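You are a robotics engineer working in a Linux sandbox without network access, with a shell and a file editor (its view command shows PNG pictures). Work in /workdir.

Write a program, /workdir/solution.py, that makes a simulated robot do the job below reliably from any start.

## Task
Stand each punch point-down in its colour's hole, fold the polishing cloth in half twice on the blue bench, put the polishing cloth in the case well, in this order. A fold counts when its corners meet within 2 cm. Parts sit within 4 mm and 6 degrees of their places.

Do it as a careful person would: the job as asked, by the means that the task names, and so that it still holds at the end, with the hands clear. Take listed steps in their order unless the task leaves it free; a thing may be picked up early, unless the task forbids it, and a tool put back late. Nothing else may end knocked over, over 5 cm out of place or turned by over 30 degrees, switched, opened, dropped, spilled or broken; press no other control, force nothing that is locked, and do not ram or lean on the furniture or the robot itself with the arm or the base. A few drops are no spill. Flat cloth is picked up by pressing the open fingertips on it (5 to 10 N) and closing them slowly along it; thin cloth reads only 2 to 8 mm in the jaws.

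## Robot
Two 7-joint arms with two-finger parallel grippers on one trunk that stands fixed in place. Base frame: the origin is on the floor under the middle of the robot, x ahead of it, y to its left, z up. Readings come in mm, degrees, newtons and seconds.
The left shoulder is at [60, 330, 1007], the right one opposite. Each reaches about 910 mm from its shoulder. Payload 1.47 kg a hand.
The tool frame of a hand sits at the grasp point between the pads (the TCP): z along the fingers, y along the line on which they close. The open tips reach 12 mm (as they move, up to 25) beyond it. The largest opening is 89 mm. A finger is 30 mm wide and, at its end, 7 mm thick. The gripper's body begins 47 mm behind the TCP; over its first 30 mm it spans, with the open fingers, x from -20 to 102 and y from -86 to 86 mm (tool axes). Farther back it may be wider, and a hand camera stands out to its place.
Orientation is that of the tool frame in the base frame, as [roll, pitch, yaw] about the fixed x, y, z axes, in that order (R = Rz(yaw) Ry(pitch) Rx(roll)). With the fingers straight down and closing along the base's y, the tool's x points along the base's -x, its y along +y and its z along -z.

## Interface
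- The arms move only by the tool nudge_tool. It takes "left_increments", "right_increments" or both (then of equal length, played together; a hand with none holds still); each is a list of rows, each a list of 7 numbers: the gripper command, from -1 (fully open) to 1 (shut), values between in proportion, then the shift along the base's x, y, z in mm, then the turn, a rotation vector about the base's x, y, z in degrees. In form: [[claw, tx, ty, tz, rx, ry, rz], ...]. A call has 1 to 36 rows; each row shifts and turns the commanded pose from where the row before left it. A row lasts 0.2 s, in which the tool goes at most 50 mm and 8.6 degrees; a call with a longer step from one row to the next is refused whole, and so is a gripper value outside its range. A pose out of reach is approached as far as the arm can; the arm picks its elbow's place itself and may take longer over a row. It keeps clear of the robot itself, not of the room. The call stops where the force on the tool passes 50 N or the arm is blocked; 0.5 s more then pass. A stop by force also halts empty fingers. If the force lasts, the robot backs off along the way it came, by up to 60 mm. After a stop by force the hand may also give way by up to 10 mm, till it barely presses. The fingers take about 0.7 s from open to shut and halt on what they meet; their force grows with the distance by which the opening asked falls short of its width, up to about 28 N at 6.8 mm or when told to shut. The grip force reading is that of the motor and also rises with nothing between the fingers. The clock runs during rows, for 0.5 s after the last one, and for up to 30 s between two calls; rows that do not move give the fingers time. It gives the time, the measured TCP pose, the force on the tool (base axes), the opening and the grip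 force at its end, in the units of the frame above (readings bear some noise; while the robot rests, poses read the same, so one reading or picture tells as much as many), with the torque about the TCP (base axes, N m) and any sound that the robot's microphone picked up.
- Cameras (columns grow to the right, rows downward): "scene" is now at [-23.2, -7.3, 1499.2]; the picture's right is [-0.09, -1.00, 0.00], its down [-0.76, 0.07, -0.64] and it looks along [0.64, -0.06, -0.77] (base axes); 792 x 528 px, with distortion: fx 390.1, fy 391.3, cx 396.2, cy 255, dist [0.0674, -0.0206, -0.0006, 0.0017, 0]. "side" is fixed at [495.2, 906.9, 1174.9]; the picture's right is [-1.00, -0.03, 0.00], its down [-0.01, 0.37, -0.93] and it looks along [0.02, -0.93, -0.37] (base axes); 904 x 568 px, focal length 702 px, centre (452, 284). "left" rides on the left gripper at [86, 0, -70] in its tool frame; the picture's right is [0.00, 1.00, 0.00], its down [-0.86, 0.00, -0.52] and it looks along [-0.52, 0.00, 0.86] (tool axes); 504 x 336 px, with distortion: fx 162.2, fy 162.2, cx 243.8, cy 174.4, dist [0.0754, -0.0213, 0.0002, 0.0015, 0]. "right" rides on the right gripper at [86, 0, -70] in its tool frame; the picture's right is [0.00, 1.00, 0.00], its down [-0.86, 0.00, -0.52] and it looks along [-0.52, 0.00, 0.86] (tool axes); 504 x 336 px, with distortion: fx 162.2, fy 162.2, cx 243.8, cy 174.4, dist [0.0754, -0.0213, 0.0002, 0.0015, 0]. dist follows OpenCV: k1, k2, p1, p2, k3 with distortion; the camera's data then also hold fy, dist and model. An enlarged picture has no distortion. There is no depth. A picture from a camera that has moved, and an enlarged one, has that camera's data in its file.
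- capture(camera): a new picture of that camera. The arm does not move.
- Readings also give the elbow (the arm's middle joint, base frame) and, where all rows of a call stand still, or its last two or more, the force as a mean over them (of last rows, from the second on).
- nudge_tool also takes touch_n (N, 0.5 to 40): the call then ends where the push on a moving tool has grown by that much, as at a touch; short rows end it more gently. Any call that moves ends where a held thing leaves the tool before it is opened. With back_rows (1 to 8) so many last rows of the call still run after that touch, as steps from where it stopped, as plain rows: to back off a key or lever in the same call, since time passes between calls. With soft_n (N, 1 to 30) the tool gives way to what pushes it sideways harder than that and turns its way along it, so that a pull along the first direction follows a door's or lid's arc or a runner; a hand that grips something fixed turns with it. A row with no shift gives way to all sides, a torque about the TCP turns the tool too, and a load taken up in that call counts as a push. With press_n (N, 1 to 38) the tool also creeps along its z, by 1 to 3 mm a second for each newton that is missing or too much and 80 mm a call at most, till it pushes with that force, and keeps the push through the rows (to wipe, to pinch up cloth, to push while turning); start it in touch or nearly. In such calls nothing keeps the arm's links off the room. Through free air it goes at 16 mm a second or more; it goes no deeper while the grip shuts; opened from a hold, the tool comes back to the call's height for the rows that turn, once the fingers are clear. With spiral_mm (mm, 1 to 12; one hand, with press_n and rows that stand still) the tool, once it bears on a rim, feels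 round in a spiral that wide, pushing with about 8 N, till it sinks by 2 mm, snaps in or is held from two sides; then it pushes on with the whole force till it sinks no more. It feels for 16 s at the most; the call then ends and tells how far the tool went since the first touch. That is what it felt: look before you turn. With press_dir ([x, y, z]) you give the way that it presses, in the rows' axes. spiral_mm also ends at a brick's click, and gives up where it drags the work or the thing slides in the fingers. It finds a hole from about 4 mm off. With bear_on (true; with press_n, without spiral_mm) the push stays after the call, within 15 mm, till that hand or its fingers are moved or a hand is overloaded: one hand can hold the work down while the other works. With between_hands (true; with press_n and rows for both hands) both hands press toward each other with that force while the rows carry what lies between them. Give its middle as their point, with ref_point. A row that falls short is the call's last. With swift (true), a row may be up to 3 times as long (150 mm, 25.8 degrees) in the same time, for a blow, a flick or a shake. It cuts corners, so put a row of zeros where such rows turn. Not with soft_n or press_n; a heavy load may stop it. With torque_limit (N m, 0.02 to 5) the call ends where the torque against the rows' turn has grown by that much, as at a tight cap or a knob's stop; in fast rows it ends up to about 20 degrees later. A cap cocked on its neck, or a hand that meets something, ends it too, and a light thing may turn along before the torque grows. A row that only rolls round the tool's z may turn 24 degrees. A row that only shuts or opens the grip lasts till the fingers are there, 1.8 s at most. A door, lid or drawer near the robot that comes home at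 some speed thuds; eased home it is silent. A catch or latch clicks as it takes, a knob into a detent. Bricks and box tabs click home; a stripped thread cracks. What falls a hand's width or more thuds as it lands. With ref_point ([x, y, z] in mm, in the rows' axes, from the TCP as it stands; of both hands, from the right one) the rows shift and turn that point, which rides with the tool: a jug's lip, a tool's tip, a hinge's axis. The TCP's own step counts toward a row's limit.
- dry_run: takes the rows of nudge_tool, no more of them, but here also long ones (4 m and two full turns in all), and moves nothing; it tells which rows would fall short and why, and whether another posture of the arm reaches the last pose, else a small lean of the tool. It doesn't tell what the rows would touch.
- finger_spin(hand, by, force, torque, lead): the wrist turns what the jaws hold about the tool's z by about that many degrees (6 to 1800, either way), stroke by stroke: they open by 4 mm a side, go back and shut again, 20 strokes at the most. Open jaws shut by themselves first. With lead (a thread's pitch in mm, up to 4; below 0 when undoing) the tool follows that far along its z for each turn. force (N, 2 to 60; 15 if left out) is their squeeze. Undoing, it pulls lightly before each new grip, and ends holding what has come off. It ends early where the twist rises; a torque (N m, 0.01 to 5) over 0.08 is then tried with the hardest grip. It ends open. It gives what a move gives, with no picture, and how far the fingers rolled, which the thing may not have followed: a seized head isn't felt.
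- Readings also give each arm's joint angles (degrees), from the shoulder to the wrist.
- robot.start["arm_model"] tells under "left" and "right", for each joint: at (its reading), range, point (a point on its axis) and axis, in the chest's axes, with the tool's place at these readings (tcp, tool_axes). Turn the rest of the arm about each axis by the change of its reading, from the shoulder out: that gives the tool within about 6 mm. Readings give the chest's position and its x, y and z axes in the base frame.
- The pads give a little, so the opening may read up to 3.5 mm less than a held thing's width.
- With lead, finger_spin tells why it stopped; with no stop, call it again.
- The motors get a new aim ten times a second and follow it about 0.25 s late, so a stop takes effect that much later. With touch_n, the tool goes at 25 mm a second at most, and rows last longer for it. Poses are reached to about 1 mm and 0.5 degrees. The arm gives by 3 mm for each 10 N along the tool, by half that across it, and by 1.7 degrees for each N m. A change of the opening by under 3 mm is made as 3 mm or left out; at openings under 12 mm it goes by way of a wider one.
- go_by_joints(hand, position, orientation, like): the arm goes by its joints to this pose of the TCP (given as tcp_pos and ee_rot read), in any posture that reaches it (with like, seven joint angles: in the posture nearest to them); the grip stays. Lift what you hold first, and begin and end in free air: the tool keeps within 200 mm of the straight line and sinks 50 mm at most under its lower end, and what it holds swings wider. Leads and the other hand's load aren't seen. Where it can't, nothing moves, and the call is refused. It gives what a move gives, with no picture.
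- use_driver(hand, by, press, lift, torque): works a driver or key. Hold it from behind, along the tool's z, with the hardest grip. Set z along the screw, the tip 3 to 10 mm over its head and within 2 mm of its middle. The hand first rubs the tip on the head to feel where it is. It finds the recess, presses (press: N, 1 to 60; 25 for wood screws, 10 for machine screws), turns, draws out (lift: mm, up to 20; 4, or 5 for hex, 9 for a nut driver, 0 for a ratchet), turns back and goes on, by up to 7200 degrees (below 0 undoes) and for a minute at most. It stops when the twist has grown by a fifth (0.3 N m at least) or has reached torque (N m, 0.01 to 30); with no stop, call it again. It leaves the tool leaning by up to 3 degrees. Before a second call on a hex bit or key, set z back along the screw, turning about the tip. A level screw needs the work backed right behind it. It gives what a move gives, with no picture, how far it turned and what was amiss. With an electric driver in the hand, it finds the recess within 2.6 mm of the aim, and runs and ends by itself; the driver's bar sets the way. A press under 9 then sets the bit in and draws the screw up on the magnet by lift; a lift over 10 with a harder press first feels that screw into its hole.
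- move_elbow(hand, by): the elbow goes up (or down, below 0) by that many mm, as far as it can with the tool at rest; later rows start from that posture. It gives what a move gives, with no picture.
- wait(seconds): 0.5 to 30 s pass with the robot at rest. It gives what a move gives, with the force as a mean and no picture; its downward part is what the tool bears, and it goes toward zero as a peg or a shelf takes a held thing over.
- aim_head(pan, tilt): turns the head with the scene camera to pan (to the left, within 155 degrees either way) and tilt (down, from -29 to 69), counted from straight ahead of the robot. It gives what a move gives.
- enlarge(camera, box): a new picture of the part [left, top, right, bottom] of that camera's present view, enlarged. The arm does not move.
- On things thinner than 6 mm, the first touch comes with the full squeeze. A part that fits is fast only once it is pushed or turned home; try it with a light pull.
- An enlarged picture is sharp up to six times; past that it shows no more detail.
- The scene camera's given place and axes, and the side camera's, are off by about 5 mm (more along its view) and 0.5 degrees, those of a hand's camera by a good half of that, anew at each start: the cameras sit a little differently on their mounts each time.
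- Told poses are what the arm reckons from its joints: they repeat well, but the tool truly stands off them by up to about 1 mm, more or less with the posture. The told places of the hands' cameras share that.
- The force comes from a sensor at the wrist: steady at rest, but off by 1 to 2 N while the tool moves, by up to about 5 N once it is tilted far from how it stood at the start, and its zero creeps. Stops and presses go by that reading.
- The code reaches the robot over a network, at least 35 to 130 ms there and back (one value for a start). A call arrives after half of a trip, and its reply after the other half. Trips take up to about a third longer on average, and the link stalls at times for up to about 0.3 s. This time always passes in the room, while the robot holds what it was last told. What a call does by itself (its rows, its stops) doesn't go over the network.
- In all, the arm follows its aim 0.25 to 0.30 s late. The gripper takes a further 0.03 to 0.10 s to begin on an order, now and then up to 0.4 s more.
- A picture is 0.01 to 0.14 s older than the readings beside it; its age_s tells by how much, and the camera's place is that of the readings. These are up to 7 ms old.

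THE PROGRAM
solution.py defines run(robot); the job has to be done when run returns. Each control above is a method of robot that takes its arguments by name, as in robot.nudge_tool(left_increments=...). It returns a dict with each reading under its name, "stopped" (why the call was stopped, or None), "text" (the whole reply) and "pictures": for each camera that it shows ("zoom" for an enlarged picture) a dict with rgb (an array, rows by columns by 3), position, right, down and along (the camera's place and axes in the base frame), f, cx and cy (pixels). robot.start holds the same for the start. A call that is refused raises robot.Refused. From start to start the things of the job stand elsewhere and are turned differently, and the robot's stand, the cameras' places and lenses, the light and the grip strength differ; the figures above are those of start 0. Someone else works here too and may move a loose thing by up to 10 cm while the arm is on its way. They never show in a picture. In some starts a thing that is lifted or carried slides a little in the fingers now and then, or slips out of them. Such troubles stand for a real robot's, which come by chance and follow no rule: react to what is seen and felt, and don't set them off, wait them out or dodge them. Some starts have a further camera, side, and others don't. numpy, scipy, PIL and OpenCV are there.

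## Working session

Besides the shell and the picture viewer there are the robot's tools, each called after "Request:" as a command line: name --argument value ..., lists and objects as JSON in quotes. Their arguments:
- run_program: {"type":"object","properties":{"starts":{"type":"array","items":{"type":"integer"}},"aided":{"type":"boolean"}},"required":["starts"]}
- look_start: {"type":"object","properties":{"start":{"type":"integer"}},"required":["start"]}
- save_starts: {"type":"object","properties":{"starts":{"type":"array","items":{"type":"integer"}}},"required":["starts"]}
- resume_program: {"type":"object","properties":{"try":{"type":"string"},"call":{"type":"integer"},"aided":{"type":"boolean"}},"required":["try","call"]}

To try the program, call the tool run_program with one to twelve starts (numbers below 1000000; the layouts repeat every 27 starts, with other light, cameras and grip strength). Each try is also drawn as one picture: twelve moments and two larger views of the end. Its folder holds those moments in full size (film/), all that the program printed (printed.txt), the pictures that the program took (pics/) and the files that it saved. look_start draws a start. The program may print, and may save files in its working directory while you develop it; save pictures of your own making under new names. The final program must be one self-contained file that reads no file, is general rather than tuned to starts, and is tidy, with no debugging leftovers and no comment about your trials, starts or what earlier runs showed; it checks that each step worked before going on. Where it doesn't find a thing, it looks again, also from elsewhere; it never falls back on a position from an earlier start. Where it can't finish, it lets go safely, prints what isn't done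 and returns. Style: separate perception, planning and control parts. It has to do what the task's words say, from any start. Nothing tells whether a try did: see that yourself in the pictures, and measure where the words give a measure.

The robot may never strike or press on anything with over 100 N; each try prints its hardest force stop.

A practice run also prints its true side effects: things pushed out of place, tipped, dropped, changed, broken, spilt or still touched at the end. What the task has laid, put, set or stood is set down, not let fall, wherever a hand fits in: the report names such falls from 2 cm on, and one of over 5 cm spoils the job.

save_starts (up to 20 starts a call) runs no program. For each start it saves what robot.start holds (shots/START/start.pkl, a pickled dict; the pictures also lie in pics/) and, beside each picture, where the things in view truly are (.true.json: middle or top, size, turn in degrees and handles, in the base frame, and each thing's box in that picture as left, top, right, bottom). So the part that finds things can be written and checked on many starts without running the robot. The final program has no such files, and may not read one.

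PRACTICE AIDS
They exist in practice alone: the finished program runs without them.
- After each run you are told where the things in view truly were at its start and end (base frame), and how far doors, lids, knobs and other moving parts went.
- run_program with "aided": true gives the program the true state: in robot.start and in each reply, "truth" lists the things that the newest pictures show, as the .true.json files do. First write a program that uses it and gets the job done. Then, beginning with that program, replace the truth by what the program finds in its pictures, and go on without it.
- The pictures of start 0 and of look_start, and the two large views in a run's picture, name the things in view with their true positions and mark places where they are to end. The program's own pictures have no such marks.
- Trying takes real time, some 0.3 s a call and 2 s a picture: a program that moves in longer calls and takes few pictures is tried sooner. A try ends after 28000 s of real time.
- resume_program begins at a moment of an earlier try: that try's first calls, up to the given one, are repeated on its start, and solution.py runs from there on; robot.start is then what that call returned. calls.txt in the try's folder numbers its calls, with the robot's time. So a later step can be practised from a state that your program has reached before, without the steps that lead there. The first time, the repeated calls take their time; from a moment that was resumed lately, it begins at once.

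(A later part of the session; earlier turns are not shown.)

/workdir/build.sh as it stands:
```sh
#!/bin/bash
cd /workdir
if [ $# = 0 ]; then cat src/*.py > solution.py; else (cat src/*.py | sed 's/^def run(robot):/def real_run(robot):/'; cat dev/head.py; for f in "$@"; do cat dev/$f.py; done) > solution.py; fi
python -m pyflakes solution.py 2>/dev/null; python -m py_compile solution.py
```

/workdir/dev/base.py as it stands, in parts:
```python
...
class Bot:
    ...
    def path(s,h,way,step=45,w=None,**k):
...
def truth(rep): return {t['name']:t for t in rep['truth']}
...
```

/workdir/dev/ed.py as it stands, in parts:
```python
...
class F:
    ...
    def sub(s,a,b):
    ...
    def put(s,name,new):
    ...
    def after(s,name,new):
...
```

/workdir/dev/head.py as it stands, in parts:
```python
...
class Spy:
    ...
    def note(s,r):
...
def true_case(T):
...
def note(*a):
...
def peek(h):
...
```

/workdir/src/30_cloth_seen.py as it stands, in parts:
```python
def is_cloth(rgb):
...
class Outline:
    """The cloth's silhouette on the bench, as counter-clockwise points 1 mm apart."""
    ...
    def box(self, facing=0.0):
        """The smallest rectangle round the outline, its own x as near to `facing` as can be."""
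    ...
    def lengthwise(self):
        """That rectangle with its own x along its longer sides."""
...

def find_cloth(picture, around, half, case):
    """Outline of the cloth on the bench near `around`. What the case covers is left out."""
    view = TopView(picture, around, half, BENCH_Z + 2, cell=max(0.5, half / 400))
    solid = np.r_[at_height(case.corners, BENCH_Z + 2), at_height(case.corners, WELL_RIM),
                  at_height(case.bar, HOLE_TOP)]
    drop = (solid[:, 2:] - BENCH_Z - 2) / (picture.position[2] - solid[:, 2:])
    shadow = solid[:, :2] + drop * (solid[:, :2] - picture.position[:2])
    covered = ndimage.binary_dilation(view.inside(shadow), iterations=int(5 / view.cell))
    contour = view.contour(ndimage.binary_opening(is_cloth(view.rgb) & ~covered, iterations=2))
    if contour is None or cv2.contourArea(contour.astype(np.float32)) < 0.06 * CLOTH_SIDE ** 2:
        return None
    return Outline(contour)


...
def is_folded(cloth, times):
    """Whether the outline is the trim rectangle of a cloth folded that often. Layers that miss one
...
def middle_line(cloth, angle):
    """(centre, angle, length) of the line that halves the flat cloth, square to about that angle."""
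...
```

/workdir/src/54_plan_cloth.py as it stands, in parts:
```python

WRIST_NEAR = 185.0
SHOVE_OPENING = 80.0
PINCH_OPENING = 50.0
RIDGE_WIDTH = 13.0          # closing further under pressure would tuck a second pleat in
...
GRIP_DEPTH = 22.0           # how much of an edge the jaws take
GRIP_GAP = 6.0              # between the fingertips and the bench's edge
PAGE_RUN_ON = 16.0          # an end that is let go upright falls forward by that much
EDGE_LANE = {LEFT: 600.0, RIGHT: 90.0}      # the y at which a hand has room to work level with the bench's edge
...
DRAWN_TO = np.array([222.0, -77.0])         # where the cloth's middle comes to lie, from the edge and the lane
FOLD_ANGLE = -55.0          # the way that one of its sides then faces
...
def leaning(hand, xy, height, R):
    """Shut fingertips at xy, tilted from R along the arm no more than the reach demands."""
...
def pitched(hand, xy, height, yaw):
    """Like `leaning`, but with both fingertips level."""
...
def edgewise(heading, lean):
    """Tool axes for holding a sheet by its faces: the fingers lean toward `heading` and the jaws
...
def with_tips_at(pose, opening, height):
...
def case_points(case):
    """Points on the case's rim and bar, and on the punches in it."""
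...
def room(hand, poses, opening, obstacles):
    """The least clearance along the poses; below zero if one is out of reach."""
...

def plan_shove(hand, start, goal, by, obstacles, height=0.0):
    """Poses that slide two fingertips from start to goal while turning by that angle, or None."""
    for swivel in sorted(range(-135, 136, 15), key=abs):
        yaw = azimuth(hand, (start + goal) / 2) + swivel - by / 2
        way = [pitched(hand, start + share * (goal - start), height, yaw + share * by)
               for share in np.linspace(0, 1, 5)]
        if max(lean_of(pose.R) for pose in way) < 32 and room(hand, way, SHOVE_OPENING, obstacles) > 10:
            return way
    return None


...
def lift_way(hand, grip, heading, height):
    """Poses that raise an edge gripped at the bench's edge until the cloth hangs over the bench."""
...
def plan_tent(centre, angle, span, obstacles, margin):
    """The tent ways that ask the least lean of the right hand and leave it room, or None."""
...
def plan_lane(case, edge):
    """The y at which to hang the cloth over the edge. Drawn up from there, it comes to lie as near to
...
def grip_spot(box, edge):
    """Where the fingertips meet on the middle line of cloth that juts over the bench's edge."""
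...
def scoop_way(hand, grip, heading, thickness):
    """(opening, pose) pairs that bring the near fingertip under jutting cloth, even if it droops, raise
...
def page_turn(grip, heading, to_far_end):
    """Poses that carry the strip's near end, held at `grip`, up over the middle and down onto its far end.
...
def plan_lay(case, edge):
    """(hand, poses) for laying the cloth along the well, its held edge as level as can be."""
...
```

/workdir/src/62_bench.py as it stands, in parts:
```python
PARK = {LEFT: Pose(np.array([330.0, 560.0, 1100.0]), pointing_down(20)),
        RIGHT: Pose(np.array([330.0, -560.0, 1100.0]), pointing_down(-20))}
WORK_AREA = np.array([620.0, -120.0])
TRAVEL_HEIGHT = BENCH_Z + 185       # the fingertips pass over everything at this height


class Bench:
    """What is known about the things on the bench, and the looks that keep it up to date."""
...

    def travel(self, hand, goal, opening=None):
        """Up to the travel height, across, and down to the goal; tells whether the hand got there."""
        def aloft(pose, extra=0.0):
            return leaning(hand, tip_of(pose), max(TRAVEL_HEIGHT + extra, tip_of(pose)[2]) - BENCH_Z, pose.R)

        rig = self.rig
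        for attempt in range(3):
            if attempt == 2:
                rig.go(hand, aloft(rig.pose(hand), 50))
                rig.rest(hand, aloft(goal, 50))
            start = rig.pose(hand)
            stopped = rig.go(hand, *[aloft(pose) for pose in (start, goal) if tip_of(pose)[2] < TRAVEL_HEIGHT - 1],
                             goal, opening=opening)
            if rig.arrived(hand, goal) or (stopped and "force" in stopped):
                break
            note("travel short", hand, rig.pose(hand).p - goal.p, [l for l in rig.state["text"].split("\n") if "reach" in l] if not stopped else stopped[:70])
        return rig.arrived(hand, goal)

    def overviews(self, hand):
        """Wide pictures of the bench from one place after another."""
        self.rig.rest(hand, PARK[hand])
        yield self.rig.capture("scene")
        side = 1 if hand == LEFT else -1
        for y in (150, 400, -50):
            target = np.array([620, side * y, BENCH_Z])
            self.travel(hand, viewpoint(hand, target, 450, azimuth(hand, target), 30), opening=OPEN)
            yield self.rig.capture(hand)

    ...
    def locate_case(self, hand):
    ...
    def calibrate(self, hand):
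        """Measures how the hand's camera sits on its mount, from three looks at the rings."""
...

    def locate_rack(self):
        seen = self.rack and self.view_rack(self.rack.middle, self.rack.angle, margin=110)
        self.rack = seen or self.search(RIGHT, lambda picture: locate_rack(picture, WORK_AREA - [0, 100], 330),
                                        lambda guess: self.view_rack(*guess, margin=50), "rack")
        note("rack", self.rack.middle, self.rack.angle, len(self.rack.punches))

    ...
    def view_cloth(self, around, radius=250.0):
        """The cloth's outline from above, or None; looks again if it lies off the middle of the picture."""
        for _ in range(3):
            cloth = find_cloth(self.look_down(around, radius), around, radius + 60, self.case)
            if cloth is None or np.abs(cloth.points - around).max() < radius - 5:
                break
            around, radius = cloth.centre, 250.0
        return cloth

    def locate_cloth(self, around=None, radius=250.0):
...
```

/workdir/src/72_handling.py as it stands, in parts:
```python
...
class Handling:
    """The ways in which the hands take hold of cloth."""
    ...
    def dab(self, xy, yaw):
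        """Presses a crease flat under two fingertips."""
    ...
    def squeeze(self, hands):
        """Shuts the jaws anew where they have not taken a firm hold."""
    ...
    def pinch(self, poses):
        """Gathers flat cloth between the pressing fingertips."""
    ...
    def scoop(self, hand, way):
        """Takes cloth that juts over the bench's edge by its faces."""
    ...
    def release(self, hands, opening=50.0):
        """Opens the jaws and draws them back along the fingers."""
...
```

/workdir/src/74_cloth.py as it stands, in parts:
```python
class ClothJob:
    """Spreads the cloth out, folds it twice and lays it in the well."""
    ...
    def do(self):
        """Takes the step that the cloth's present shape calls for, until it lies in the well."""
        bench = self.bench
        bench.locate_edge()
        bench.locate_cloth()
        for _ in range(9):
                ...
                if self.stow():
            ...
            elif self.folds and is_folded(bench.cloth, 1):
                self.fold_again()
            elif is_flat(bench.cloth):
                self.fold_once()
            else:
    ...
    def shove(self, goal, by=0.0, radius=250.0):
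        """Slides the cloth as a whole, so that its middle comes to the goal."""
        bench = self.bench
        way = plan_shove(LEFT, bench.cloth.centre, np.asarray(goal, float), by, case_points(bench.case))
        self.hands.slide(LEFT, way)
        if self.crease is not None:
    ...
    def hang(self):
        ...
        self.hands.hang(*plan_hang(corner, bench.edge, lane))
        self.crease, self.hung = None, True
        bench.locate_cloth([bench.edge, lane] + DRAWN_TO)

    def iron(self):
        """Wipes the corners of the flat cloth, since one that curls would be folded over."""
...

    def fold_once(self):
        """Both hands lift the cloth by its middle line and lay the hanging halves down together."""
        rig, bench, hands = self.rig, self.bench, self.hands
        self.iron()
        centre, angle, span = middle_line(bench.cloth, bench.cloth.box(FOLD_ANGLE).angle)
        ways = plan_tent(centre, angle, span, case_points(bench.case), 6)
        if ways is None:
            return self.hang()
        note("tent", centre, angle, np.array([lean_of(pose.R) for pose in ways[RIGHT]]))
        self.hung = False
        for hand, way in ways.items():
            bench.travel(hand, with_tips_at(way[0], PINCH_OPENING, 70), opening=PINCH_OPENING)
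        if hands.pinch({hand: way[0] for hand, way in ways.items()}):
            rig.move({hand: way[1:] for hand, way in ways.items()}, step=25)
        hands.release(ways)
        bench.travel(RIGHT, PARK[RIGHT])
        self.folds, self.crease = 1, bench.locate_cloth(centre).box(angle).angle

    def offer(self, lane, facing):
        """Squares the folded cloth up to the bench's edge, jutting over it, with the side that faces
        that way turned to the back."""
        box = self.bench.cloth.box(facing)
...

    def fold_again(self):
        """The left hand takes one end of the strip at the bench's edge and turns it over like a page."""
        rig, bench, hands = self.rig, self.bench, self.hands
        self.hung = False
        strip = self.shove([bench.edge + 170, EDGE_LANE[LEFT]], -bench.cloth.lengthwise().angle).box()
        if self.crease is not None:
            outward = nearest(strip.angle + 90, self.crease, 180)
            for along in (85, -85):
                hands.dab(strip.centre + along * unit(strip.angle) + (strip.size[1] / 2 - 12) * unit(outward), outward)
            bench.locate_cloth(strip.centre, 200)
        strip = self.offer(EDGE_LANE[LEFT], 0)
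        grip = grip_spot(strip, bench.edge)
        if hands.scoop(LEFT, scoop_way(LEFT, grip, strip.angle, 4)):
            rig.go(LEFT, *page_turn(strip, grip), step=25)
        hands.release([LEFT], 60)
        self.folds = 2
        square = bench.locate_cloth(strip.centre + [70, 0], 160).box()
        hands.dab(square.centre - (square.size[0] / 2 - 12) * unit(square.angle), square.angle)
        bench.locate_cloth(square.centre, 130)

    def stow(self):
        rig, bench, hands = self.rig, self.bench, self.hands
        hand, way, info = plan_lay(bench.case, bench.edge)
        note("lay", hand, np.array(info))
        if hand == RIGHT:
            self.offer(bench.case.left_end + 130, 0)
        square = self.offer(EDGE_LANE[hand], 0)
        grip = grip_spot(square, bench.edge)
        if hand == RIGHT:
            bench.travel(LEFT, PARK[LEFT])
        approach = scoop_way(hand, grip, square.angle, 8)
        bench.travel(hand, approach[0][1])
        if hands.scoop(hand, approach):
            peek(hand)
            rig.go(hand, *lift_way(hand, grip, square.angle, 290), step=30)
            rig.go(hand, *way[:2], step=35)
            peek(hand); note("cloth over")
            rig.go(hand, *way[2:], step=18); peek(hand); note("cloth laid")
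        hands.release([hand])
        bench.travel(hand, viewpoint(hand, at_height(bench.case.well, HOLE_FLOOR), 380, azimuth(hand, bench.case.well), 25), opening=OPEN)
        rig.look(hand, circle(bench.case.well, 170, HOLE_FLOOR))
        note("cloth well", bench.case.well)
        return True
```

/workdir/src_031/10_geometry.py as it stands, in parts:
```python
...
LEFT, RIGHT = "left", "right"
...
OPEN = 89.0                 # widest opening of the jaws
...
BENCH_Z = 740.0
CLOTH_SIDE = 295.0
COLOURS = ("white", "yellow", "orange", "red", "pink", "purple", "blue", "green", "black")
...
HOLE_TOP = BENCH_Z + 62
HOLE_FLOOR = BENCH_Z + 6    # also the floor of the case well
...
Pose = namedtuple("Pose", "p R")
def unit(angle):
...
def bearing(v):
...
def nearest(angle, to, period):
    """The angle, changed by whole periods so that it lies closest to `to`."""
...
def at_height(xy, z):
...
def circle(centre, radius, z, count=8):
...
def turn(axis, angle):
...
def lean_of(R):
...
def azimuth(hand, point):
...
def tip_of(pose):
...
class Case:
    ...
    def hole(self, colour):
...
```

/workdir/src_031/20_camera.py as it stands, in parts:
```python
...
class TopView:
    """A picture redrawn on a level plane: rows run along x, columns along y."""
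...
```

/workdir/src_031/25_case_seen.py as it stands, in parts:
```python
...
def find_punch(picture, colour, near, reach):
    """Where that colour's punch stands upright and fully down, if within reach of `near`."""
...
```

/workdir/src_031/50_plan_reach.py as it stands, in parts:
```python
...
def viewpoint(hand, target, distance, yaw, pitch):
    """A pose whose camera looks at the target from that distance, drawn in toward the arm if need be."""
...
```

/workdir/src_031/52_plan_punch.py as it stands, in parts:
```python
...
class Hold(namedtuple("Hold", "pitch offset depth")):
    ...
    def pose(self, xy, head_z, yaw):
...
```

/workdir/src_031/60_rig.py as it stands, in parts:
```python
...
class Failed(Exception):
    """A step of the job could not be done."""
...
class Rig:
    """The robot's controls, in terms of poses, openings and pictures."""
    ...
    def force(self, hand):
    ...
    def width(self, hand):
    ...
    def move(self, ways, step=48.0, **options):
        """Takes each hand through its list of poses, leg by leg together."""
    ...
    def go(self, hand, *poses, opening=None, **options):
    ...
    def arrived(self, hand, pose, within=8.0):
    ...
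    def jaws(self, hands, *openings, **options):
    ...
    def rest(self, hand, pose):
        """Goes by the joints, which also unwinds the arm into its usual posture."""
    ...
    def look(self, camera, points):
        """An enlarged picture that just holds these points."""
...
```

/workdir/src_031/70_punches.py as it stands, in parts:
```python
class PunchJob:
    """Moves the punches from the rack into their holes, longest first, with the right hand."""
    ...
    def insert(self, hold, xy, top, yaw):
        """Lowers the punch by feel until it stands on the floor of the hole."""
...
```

View /workdir/v/a.png

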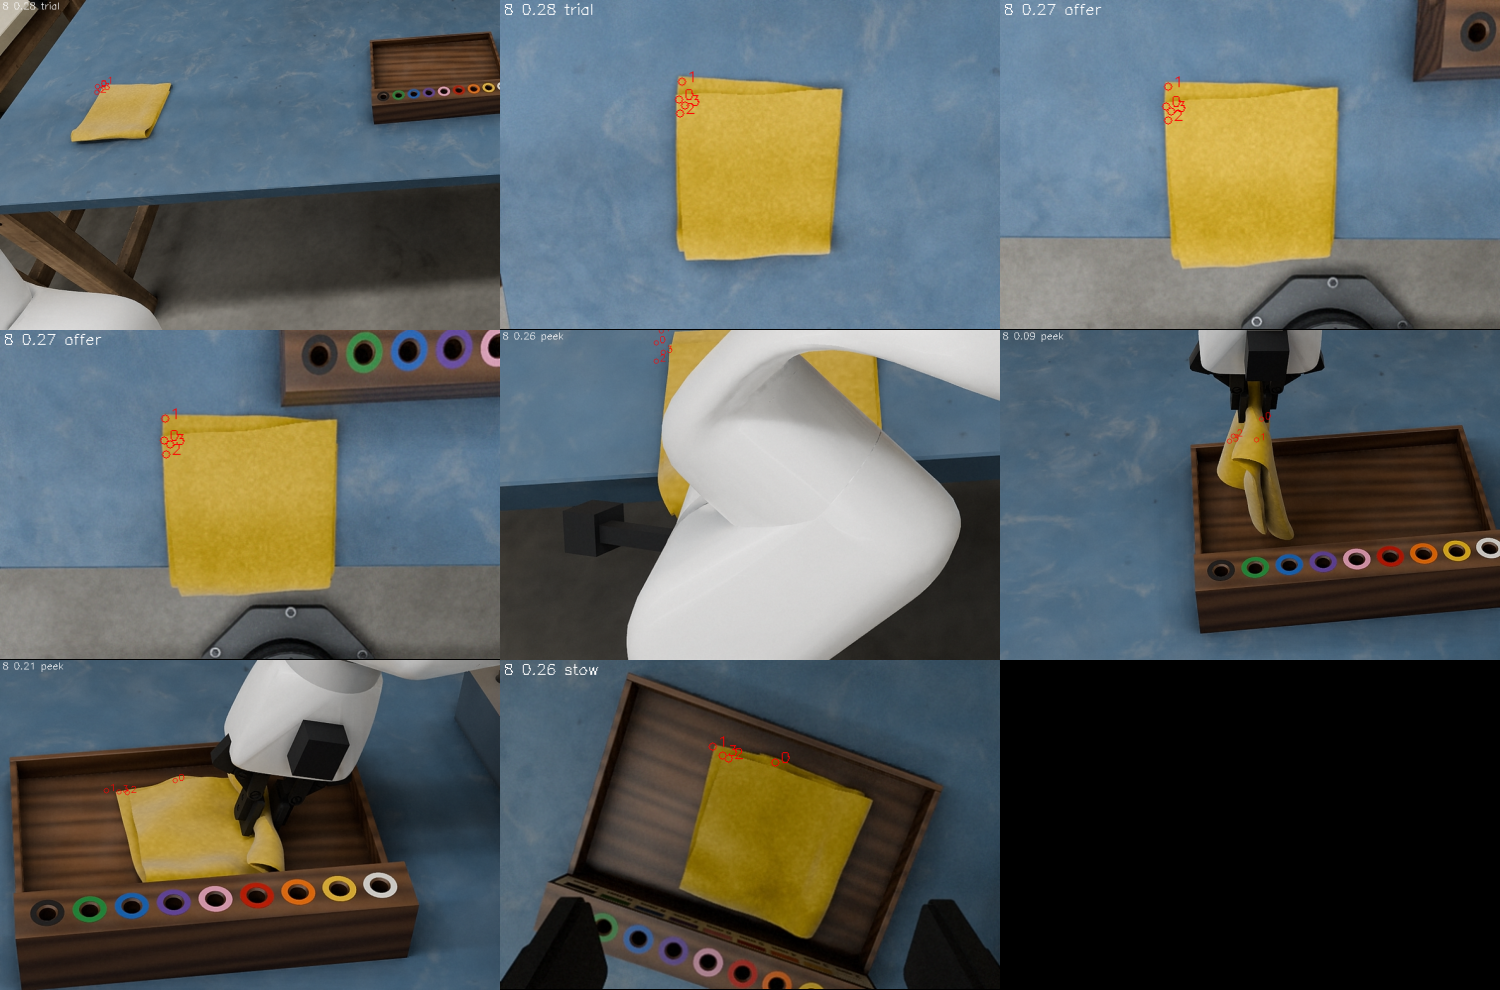

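```bash
cd /workdir; cat > dev/r7.py <<'EOF'
def trial(S):
    rig=Rig(S); b=Bench(rig); H=Handling(rig); rig.look('scene',circle([600,300],400,740)); b.case=true_case(S.truth); b.edge=S.truth['blue bench']['top'][0]-424
    hand=RIGHT
    square=b.locate_cloth([b.edge+50,90],150).box(); grip=grip_spot(square,b.edge); note('box',square.centre,square.angle,square.size,grip,b.edge)
    b.travel(LEFT,PARK[LEFT])
    way=scoop_way(hand,grip,square.angle,8); b.travel(hand,way[0][1])
    for k,(o,p) in enumerate(way):
        rig.go(hand,p,opening=o,step=35); note('at',k,rig.pose(hand).p-p.p,rig.width(hand),rig.force(hand))
        if k>=2: S.tag='s%d'%k; rig.look(hand,np.r_[circle(tip_of(p),60,740),circle(tip_of(p),40,780)])
    rig.jaws([hand],0,0); H.squeeze([hand]); S.tag='shut'; rig.look(hand,np.r_[circle(tip_of(p),60,740),circle(tip_of(p),40,780)])
EOF
python - <<'EOF'
import sys; sys.path.insert(0,'/workdir/dev')
from ed import F
with F('74') as f: f.sub("page_turn(strip, grip)","page_turn(grip, strip.angle, 273)")
EOF
./build.sh ch r7
```

```text
(no output)
```

Request:
resume_program --try "051_start8" --call 135 --aided true

```text
start 8: the program ran to its end; ended at 274 s after 26 calls; force stops 0; side effects: ps cloth is still touched; picture: runs/052_start8/film.png
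truly, at the start (base frame, mm): gift case middle [686.0, -80.0, 771.0], turned 92.0 degrees; white grip punch middle [738.0, -380.0, 802.0], turned -80.0 degrees; yellow grip punch middle [615.0, -401.0, 804.0], turned -80.0 degrees; orange grip punch middle [799.0, -369.0, 806.0], turned -80.0 degrees; red grip punch middle [677.0, -390.0, 808.0], turned -80.0 degrees; pink grip punch middle [829.0, -364.0, 810.0], turned -80.0 degrees; purple grip punch middle [585.0, -406.0, 812.0], turned -80.0 degrees; blue grip punch middle [707.0, -385.0, 814.0], turned -80.0 degrees; green grip punch middle [768.0, -374.0, 816.0], turned -80.0 degrees; black grip punch middle [646.0, -395.0, 818.0], turned -80.0 degrees; polishing cloth middle [677.0, 242.0, 758.0], its own corners [[698.0, 310.0, 741.0], [770.0, 245.0, 741.0], [744.0, 148.0, 744.0], [597.0, 285.0, 741.0]], 35% lying open; blue bench top [855.0, 50.0, 740.0], turned -90.0 degrees; case well top [705.0, -79.0, 746.0], turned 92.0 degrees; tempering block middle [707.0, -385.0, 771.0], turned 10.0 degrees
truly, at the end (base frame, mm): gift case middle [686.0, -80.0, 771.0], turned 92.0 degrees; white grip punch middle [738.0, -380.0, 802.0], turned -80.0 degrees; yellow grip punch middle [615.0, -401.0, 804.0], turned -80.0 degrees; orange grip punch middle [799.0, -369.0, 806.0], turned -80.0 degrees; red grip punch middle [677.0, -390.0, 808.0], turned -80.0 degrees; pink grip punch middle [829.0, -364.0, 810.0], turned -80.0 degrees; purple grip punch middle [585.0, -406.0, 812.0], turned -80.0 degrees; blue grip punch middle [707.0, -385.0, 814.0], turned -80.0 degrees; green grip punch middle [768.0, -374.0, 816.0], turned -80.0 degrees; black grip punch middle [646.0, -395.0, 818.0], turned -80.0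 degrees; polishing cloth middle [472.0, 93.0, 745.0], its own corners [[537.0, 163.0, 750.0], [555.0, 162.0, 741.0], [527.0, 163.0, 742.0], [535.0, 159.0, 742.0]], 26% lying open; blue bench top [855.0, 50.0, 740.0], turned -90.0 degrees; case well top [705.0, -79.0, 746.0], turned 92.0 degrees
#5 252 cloth [485.1, 91.5] | open 0.27 top 9 d [8, 9, 12, 20, 20, 28] 541,163,9 559,162,1 531,163,2 539,159,2 
#5 252 box [484.9, 90.2] 0.0 [153.3, 152.4] [425.0, 90.2] 431.0
#8 263 at 0 [-0.4, 0.2, -0.4] 80.0 [-0.1, 0.1, -0.9]
#9 264 at 1 [-0.2, 0.8, 0.5] 80.0 [-0.2, 0.1, -0.9]
#10 265 at 2 [-0.6, -1.0, -0.9] 80.0 [-0.5, 0.1, -0.8]
#13 266 at 3 [0.6, -0.2, 0.2] 80.0 [-0.2, 0.0, -0.8]
#15 268 at 4 [-0.1, 0.8, 0.8] 62.1 [-0.2, 0.2, -0.8]
#17 269 at 5 [0.4, -0.8, -0.3] 43.9 [-0.3, 0.1, -1.1]
#19 271 at 6 [0.3, 0.0, 0.5] 26.0 [0.2, 0.2, -0.8]
#21 272 at 7 [-0.1, 0.2, -0.3] 18.4 [0.3, 0.0, -0.4]
#23 273 at 8 [0.4, 0.8, 1.0] 16.8 [0.8, -0.4, 2.6]
#25 274  hold (16.8, 20.3)
sim 273.8 real 69 calls 26
```

```bash
cd /workdir; python dev/show.py 052_start8 4 380 's[0-9h]'
```

```text
(no output)
```

View /workdir/v/a.png

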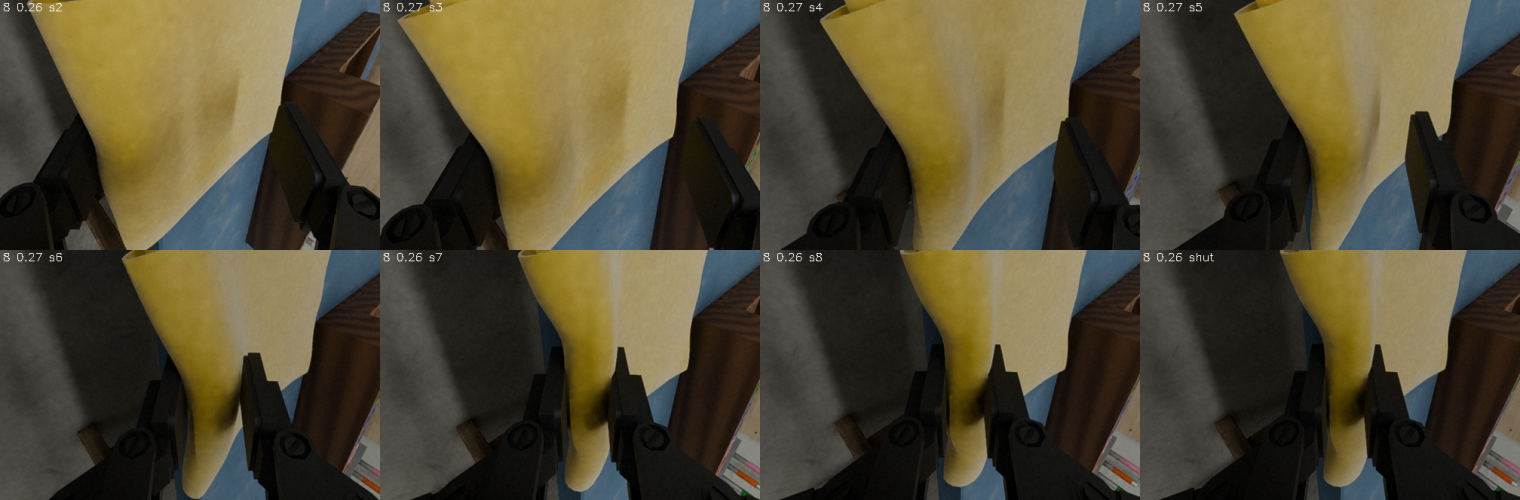

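```bash
cd /workdir; tail -3 runs/052_start8/calls.txt; cat > dev/r7.py <<'EOF'
def trial(S):
    rig=Rig(S); H=Handling(rig); hand=RIGHT; p=rig.pose(hand); rig.opening[hand]=0
    def at(dx,dz): return Pose(p.p+p.R@[dx,0,dz],p.R)
    def pic(t): S.tag=t; rig.look(hand,np.r_[circle(tip_of(p),60,740),circle(tip_of(p),40,780)]); note(t,rig.width(hand),rig.squeeze(hand),rig.force(hand))
    for t,dx,dz in (('again',0,0),('x+10',10,0),('x-10',-10,0),('z-6',0,-6),('z-12',0,-12),('z+3',0,3)):
        rig.jaws([hand],30); rig.go(hand,at(dx,dz)); rig.jaws([hand],0,0); pic(t)
EOF
./build.sh ch r7
```

```text
159 272.7 s enlarge
160 273.8 s nudge_tool
161 273.9 s enlarge
```

Request:
resume_program --try "052_start8" --call 160 --aided true

```text
start 8: the program ran to its end; ended at 293 s after 25 calls; force stops 0; side effects: ps cloth is still touched; picture: runs/053_start8/film.png
truly, at the start (base frame, mm): gift case middle [686.0, -80.0, 771.0], turned 92.0 degrees; white grip punch middle [738.0, -380.0, 802.0], turned -80.0 degrees; yellow grip punch middle [615.0, -401.0, 804.0], turned -80.0 degrees; orange grip punch middle [799.0, -369.0, 806.0], turned -80.0 degrees; red grip punch middle [677.0, -390.0, 808.0], turned -80.0 degrees; pink grip punch middle [829.0, -364.0, 810.0], turned -80.0 degrees; purple grip punch middle [585.0, -406.0, 812.0], turned -80.0 degrees; blue grip punch middle [707.0, -385.0, 814.0], turned -80.0 degrees; green grip punch middle [768.0, -374.0, 816.0], turned -80.0 degrees; black grip punch middle [646.0, -395.0, 818.0], turned -80.0 degrees; polishing cloth middle [677.0, 242.0, 758.0], its own corners [[698.0, 310.0, 741.0], [770.0, 245.0, 741.0], [744.0, 148.0, 744.0], [597.0, 285.0, 741.0]], 35% lying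 open; blue bench top [855.0, 50.0, 740.0], turned -90.0 degrees; case well top [705.0, -79.0, 746.0], turned 92.0 degrees; tempering block middle [707.0, -385.0, 771.0], turned 10.0 degrees
truly, at the end (base frame, mm): gift case middle [686.0, -80.0, 771.0], turned 92.0 degrees; white grip punch middle [738.0, -380.0, 802.0], turned -80.0 degrees; yellow grip punch middle [615.0, -401.0, 804.0], turned -80.0 degrees; orange grip punch middle [799.0, -369.0, 806.0], turned -80.0 degrees; red grip punch middle [677.0, -390.0, 808.0], turned -80.0 degrees; pink grip punch middle [829.0, -364.0, 810.0], turned -80.0 degrees; purple grip punch middle [585.0, -406.0, 812.0], turned -80.0 degrees; blue grip punch middle [707.0, -385.0, 814.0], turned -80.0 degrees; green grip punch middle [768.0, -374.0, 816.0], turned -80.0 degrees; black grip punch middle [646.0, -395.0, 818.0], turned -80.0 degrees; polishing cloth middle [475.0, 95.0, 745.0], its own corners [[537.0, 165.0, 749.0], [558.0, 163.0, 741.0], [532.0, 166.0, 742.0], [540.0, 162.0, 742.0]], 27% lying open; blue bench top [855.0, 50.0, 740.0], turned -90.0 degrees; case well top [705.0, -79.0, 746.0], turned 92.0 degrees
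#5 277 again 16.3 25.0 [0.4, 0.3, 0.0]
#9 280 x+10 16.3 24.7 [0.4, 0.1, 0.5]
#13 284 x-10 16.1 25.1 [0.8, -0.1, 0.7]
#17 287 z-6 15.6 25.1 [0.1, 0.1, -0.8]
#21 290 z-12 3.7 25.2 [0.2, 0.6, 0.1]
#25 293 z+3 12.9 24.6 [-0.1, 0.0, -0.5]
sim 293.3 real 93 calls 25
```

```bash
cd /workdir; cp -r src src_053; python - <<'EOF'
import sys; sys.path.insert(0,'/workdir/dev')
from ed import F
with F('30') as f:
    f.after('middle_line','''
def far_side(cloth, origin, heading):
    """How far from `origin` the middle of the outline's side toward `heading` lies."""
    along, across = np.array([unit(heading), unit(heading + 90)]) @ (cloth.points - origin).T
    along = along[np.abs(across) < max(45, np.abs(across).min() + 1)]
    return float(np.median(along[along > along.max() - 30]))
''')
    f.after('find_cloth','''
def find_cloth_in_case(picture, case):
    """Outline of the cloth in or on the case, whose wood is redder than the cloth."""
    view = TopView(picture, case.well, 300, HOLE_FLOOR + 3, cell=0.75)
    red, green, _ = np.moveaxis(cv2.GaussianBlur(view.rgb, (0, 0), 1.0), -1, 0)
    return outline_of(view, is_cloth(view.rgb) & (green > 0.73 * red))
''')
    f.sub('''    contour = view.contour(ndimage.binary_opening(is_cloth(view.rgb) & ~covered, iterations=2))
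    if contour is None or cv2.contourArea(contour.astype(np.float32)) < 0.06 * CLOTH_SIDE ** 2:
        return None
    return Outline(contour)
''','''    return outline_of(view, is_cloth(view.rgb) & ~covered)
''')
    f.sub('''def find_cloth(picture''','''def outline_of(view, mask):
    contour = view.contour(ndimage.binary_opening(mask, iterations=2))
    if contour is None or cv2.contourArea(contour.astype(np.float32)) < 0.06 * CLOTH_SIDE ** 2:
        return None
    return Outline(contour)


def find_cloth(picture''')
with F('54') as f:
    f.put('page_turn','''
def page_turn(grip, heading, span):
    """Poses that carry the strip's near end, held at `grip`, up over the middle and down `span` farther on.
    The first three raise it and leave the strip slack, so that it is not drawn along."""
    span -= PAGE_RUN_ON
    stations = [(20, 38, 38), (52, 80, 20), (120, 112, 0), (0.72 * span, 98, -8), (0.93 * span, 50, -10), (span, 14, -10)]
    return [leaning(LEFT, grip + along * unit(heading), height, edgewise(heading, lean))
            for along, height, lean in stations]
''')
    f.after('pitched','''
def aloft(hand, pose, extra=0.0):
    """The pose, raised until the fingertips pass over everything."""
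    tip = tip_of(pose)
    return leaning(hand, tip, max(TRAVEL_HEIGHT + extra, tip[2]) - BENCH_Z, pose.R)
''')
    f.sub("WRIST_NEAR = 185.0\n","WRIST_NEAR = 185.0\nTRAVEL_HEIGHT = BENCH_Z + 185\n")
    f.put('plan_shove','''
def plan_shove(middle, goal, by, obstacles):
    """Poses for two fingertips of the left hand that slide cloth from `middle` to `goal` and turn it by
    that angle, or None. They press off its middle only where they must."""
    spots = [np.zeros(2)] + [off * unit(bearing(goal - middle) + side) for off in (35, 70) for side in (0, 60, -60)]
    for most, spot, swivel in product((32, 50), spots, sorted(range(-135, 136, 15), key=abs)):
        start, end = middle + spot, goal + turn("z", by)[:2, :2] @ spot
        yaw = azimuth(LEFT, (start + end) / 2) + swivel - by / 2
        way = [pitched(LEFT, start + share * (end - start), 0, yaw + share * by) for share in np.linspace(0, 1, 5)]
        if max(lean_of(pose.R) for pose in way) < most and room(LEFT, way, SHOVE_OPENING, obstacles) > 10:
            return way
    return None
''')
with F('62') as f:
    f.sub("TRAVEL_HEIGHT = BENCH_Z + 185       # the fingertips pass over everything at this height\n","")
    f.put('travel','''
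    def travel(self, hand, goal, opening=None):
        """Up to the travel height, across, and down to the goal; tells whether the hand got there."""
        rig = self.rig
        for attempt in range(3):
            if attempt == 2:
                rig.go(hand, aloft(hand, rig.pose(hand), 50))
                rig.rest(hand, aloft(hand, goal, 50))
            low = [pose for pose in (rig.pose(hand), goal) if tip_of(pose)[2] < TRAVEL_HEIGHT - 1]
            stopped = rig.go(hand, *[aloft(hand, pose) for pose in low], goal, opening=opening)
            if rig.arrived(hand, goal) or (stopped and "force" in stopped):
                break
            note("travel short", hand, rig.pose(hand).p - goal.p, [l for l in rig.state["text"].split("\\n") if "reach" in l] if not stopped else stopped[:70])
        return rig.arrived(hand, goal)

    def park(self, hand):
        self.rig.go(hand, aloft(hand, self.rig.pose(hand), 60))
        self.rig.rest(hand, PARK[hand])
''')
    f.sub("        self.rig.rest(hand, PARK[hand])\n        yield","        self.park(hand)\n        yield")
    f.after('locate_rack','''
    def view_well(self, hand):
        """The outline of the cloth in the case, or None."""
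        well = at_height(self.case.well, HOLE_FLOOR)
        self.travel(hand, viewpoint(hand, well, 380, azimuth(hand, well), 25), opening=OPEN)
        return find_cloth_in_case(self.rig.look(hand, circle(well, 200, HOLE_FLOOR)), self.case)

    def missing_punches(self):
        """The colours whose punch is not seen to stand in its hole, from either side of the row."""
        missing = list(COLOURS)
        for across in (90, -90):
            self.locate_case(RIGHT)
            target = at_height(self.case.middle, HOLE_TOP + 35)
            along = nearest(self.case.angle, azimuth(RIGHT, target), 180)
            self.travel(RIGHT, viewpoint(RIGHT, target, 290, along + across, 0), opening=OPEN)
            picture = self.rig.look(RIGHT, circle(target, 170, target[2]))
            missing = [colour for colour in missing if find_punch(picture, colour, self.case.hole(colour), 5) is None]
            note("missing", missing)
            if not missing:
                break
        return missing
''')
with F('74') as f:
    f.sub('''        way = plan_shove(LEFT, bench.cloth.centre, np.asarray(goal, float), by, case_points(bench.case))
''','''        way = plan_shove(bench.cloth.centre, np.asarray(goal, float), by, case_points(bench.case))
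        if way is None:
            raise Failed("the cloth lies where no hand can get at it")
''')
    f.sub("        self.crease, self.hung = None, True\n","        self.folds, self.crease, self.hung = min(self.folds, 1), None, True\n")
    f.put('fold_once','''
    def fold_once(self):
        """Both hands lift the cloth by its middle line and lay the hanging halves down together."""
        rig, bench, hands = self.rig, self.bench, self.hands
        self.iron()
        centre, angle, span = middle_line(bench.cloth, bench.cloth.box(FOLD_ANGLE).angle)
        ways = plan_tent(centre, angle, span, case_points(bench.case), 6)
        if ways is None:
            return self.shove([bench.edge, plan_lane(bench.case, bench.edge)] + DRAWN_TO, FOLD_ANGLE - angle)
        note("tent", centre, angle, np.array([lean_of(pose.R) for pose in ways[RIGHT]]))
        self.hung = False
        hover = {hand: with_tips_at(way[0], PINCH_OPENING, 70) for hand, way in ways.items()}
        rig.rest(LEFT, aloft(LEFT, hover[LEFT], 60))
        if all(bench.travel(hand, hover[hand], PINCH_OPENING) for hand in (RIGHT, LEFT)):
            if hands.pinch({hand: way[0] for hand, way in ways.items()}):
                rig.move({hand: way[1:] for hand, way in ways.items()}, step=25)
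            hands.release(ways)
        rig.go(LEFT, aloft(LEFT, rig.pose(LEFT), 60))
        bench.park(RIGHT)
        self.folds, self.crease = 1, bench.locate_cloth(centre).box(angle).angle
''')
    f.put('offer','''
    def offer(self, lane):
        """Squares the folded cloth up to the bench's edge, with its near side jutting over it."""
        box = self.bench.cloth.box()
        goal = [self.bench.edge - GRIP_GAP - GRIP_DEPTH + box.size[0] / 2, lane]
        return self.shove(goal, -box.angle, box.size.max() / 2 + 60).box()
''')
    f.put('fold_again','''
    def fold_again(self):
        """The left hand takes one end of the strip at the bench's edge and turns it over like a page."""
        rig, bench, hands = self.rig, self.bench, self.hands
        self.hung = False
        strip = self.shove([bench.edge + 170, EDGE_LANE[LEFT]], -bench.cloth.lengthwise().angle).box()
        if self.crease is not None:
            outward = nearest(strip.angle + 90, self.crease, 180)
            for along in (85, -85):
                hands.dab(strip.centre + along * unit(strip.angle) + (strip.size[1] / 2 - 12) * unit(outward), outward)
            strip = bench.locate_cloth(strip.centre, 200).box()
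        whole = sum(far_side(bench.cloth, strip.centre, strip.angle + end) for end in (0, 180))
        strip = self.offer(EDGE_LANE[LEFT])
        grip, heading = grip_spot(strip, bench.edge), strip.angle
        ahead = far_side(bench.cloth, grip, heading)
        held = whole - ahead
        if hands.scoop(LEFT, scoop_way(LEFT, grip, heading, 4)):
            rig.go(LEFT, *page_turn(grip, heading, ahead - held)[:3], step=25)
            end = grip + (ahead - 30) * unit(heading)
            seen = find_cloth(rig.look(LEFT, circle(end, 100, BENCH_Z)), end, 90, bench.case)
            drawn = 0 if seen is None else np.clip(far_side(seen, grip, heading) - ahead, -5, 30)
            note(" page", whole, held, float(drawn))
            rig.go(LEFT, *page_turn(grip, heading, ahead + drawn - held)[3:], step=25)
        hands.release([LEFT], 60)
        self.folds = 2
        square = bench.locate_cloth(strip.centre + [70, 0], 160).box()
        hands.dab(square.centre - (square.size[0] / 2 - 12) * unit(square.angle), square.angle)
        bench.locate_cloth(square.centre, 130)
''')
    f.put('stow','''
    def stow(self):
        """Takes the square by its last crease and lays it in the well; tells whether it lies there."""
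        rig, bench, hands = self.rig, self.bench, self.hands
        hand, way, info = plan_lay(bench.case, bench.edge)
        note("lay", hand, np.array(info))
        if hand == RIGHT:
            self.offer(bench.case.left_end + 130)
        square = self.offer(EDGE_LANE[hand])
        grip = grip_spot(square, bench.edge)
        if hand == RIGHT:
            bench.park(LEFT)
        approach = scoop_way(hand, grip, square.angle, 8)
        bench.travel(hand, approach[0][1])
        if hands.scoop(hand, approach):
            rig.go(hand, *lift_way(hand, grip, square.angle, 290), step=30)
            rig.go(hand, *way[:2], step=35)
            peek(hand); note("cloth over")
            rig.go(hand, *way[2:], step=18)
        hands.release([hand])
        laid = bench.view_well(hand)
        note("cloth well", bench.case.well, laid and (laid.centre.round(), is_folded(laid, 2)))
        return True
''')
open('/workdir/src/90_run.py','w').write('''

def run(robot):
    rig = Rig(robot)
    bench = Bench(rig)
    try:
        for hand, other in ((LEFT, RIGHT), (RIGHT, LEFT)):
            bench.park(other)
            bench.locate_case(hand)
            bench.calibrate(hand)
        PunchJob(rig, bench).do()
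        bench.missing_punches()
        bench.park(RIGHT)
        ClothJob(rig, bench).do()
    except Failed as trouble:
        print("Not done:", trouble)
    for hand in (LEFT, RIGHT):
        bench.park(hand)
''')
open('/workdir/dev/all.py','w').write('''def trial(S):
    real_run(S)
''')
EOF
./build.sh all
```

```text
(no output)
```

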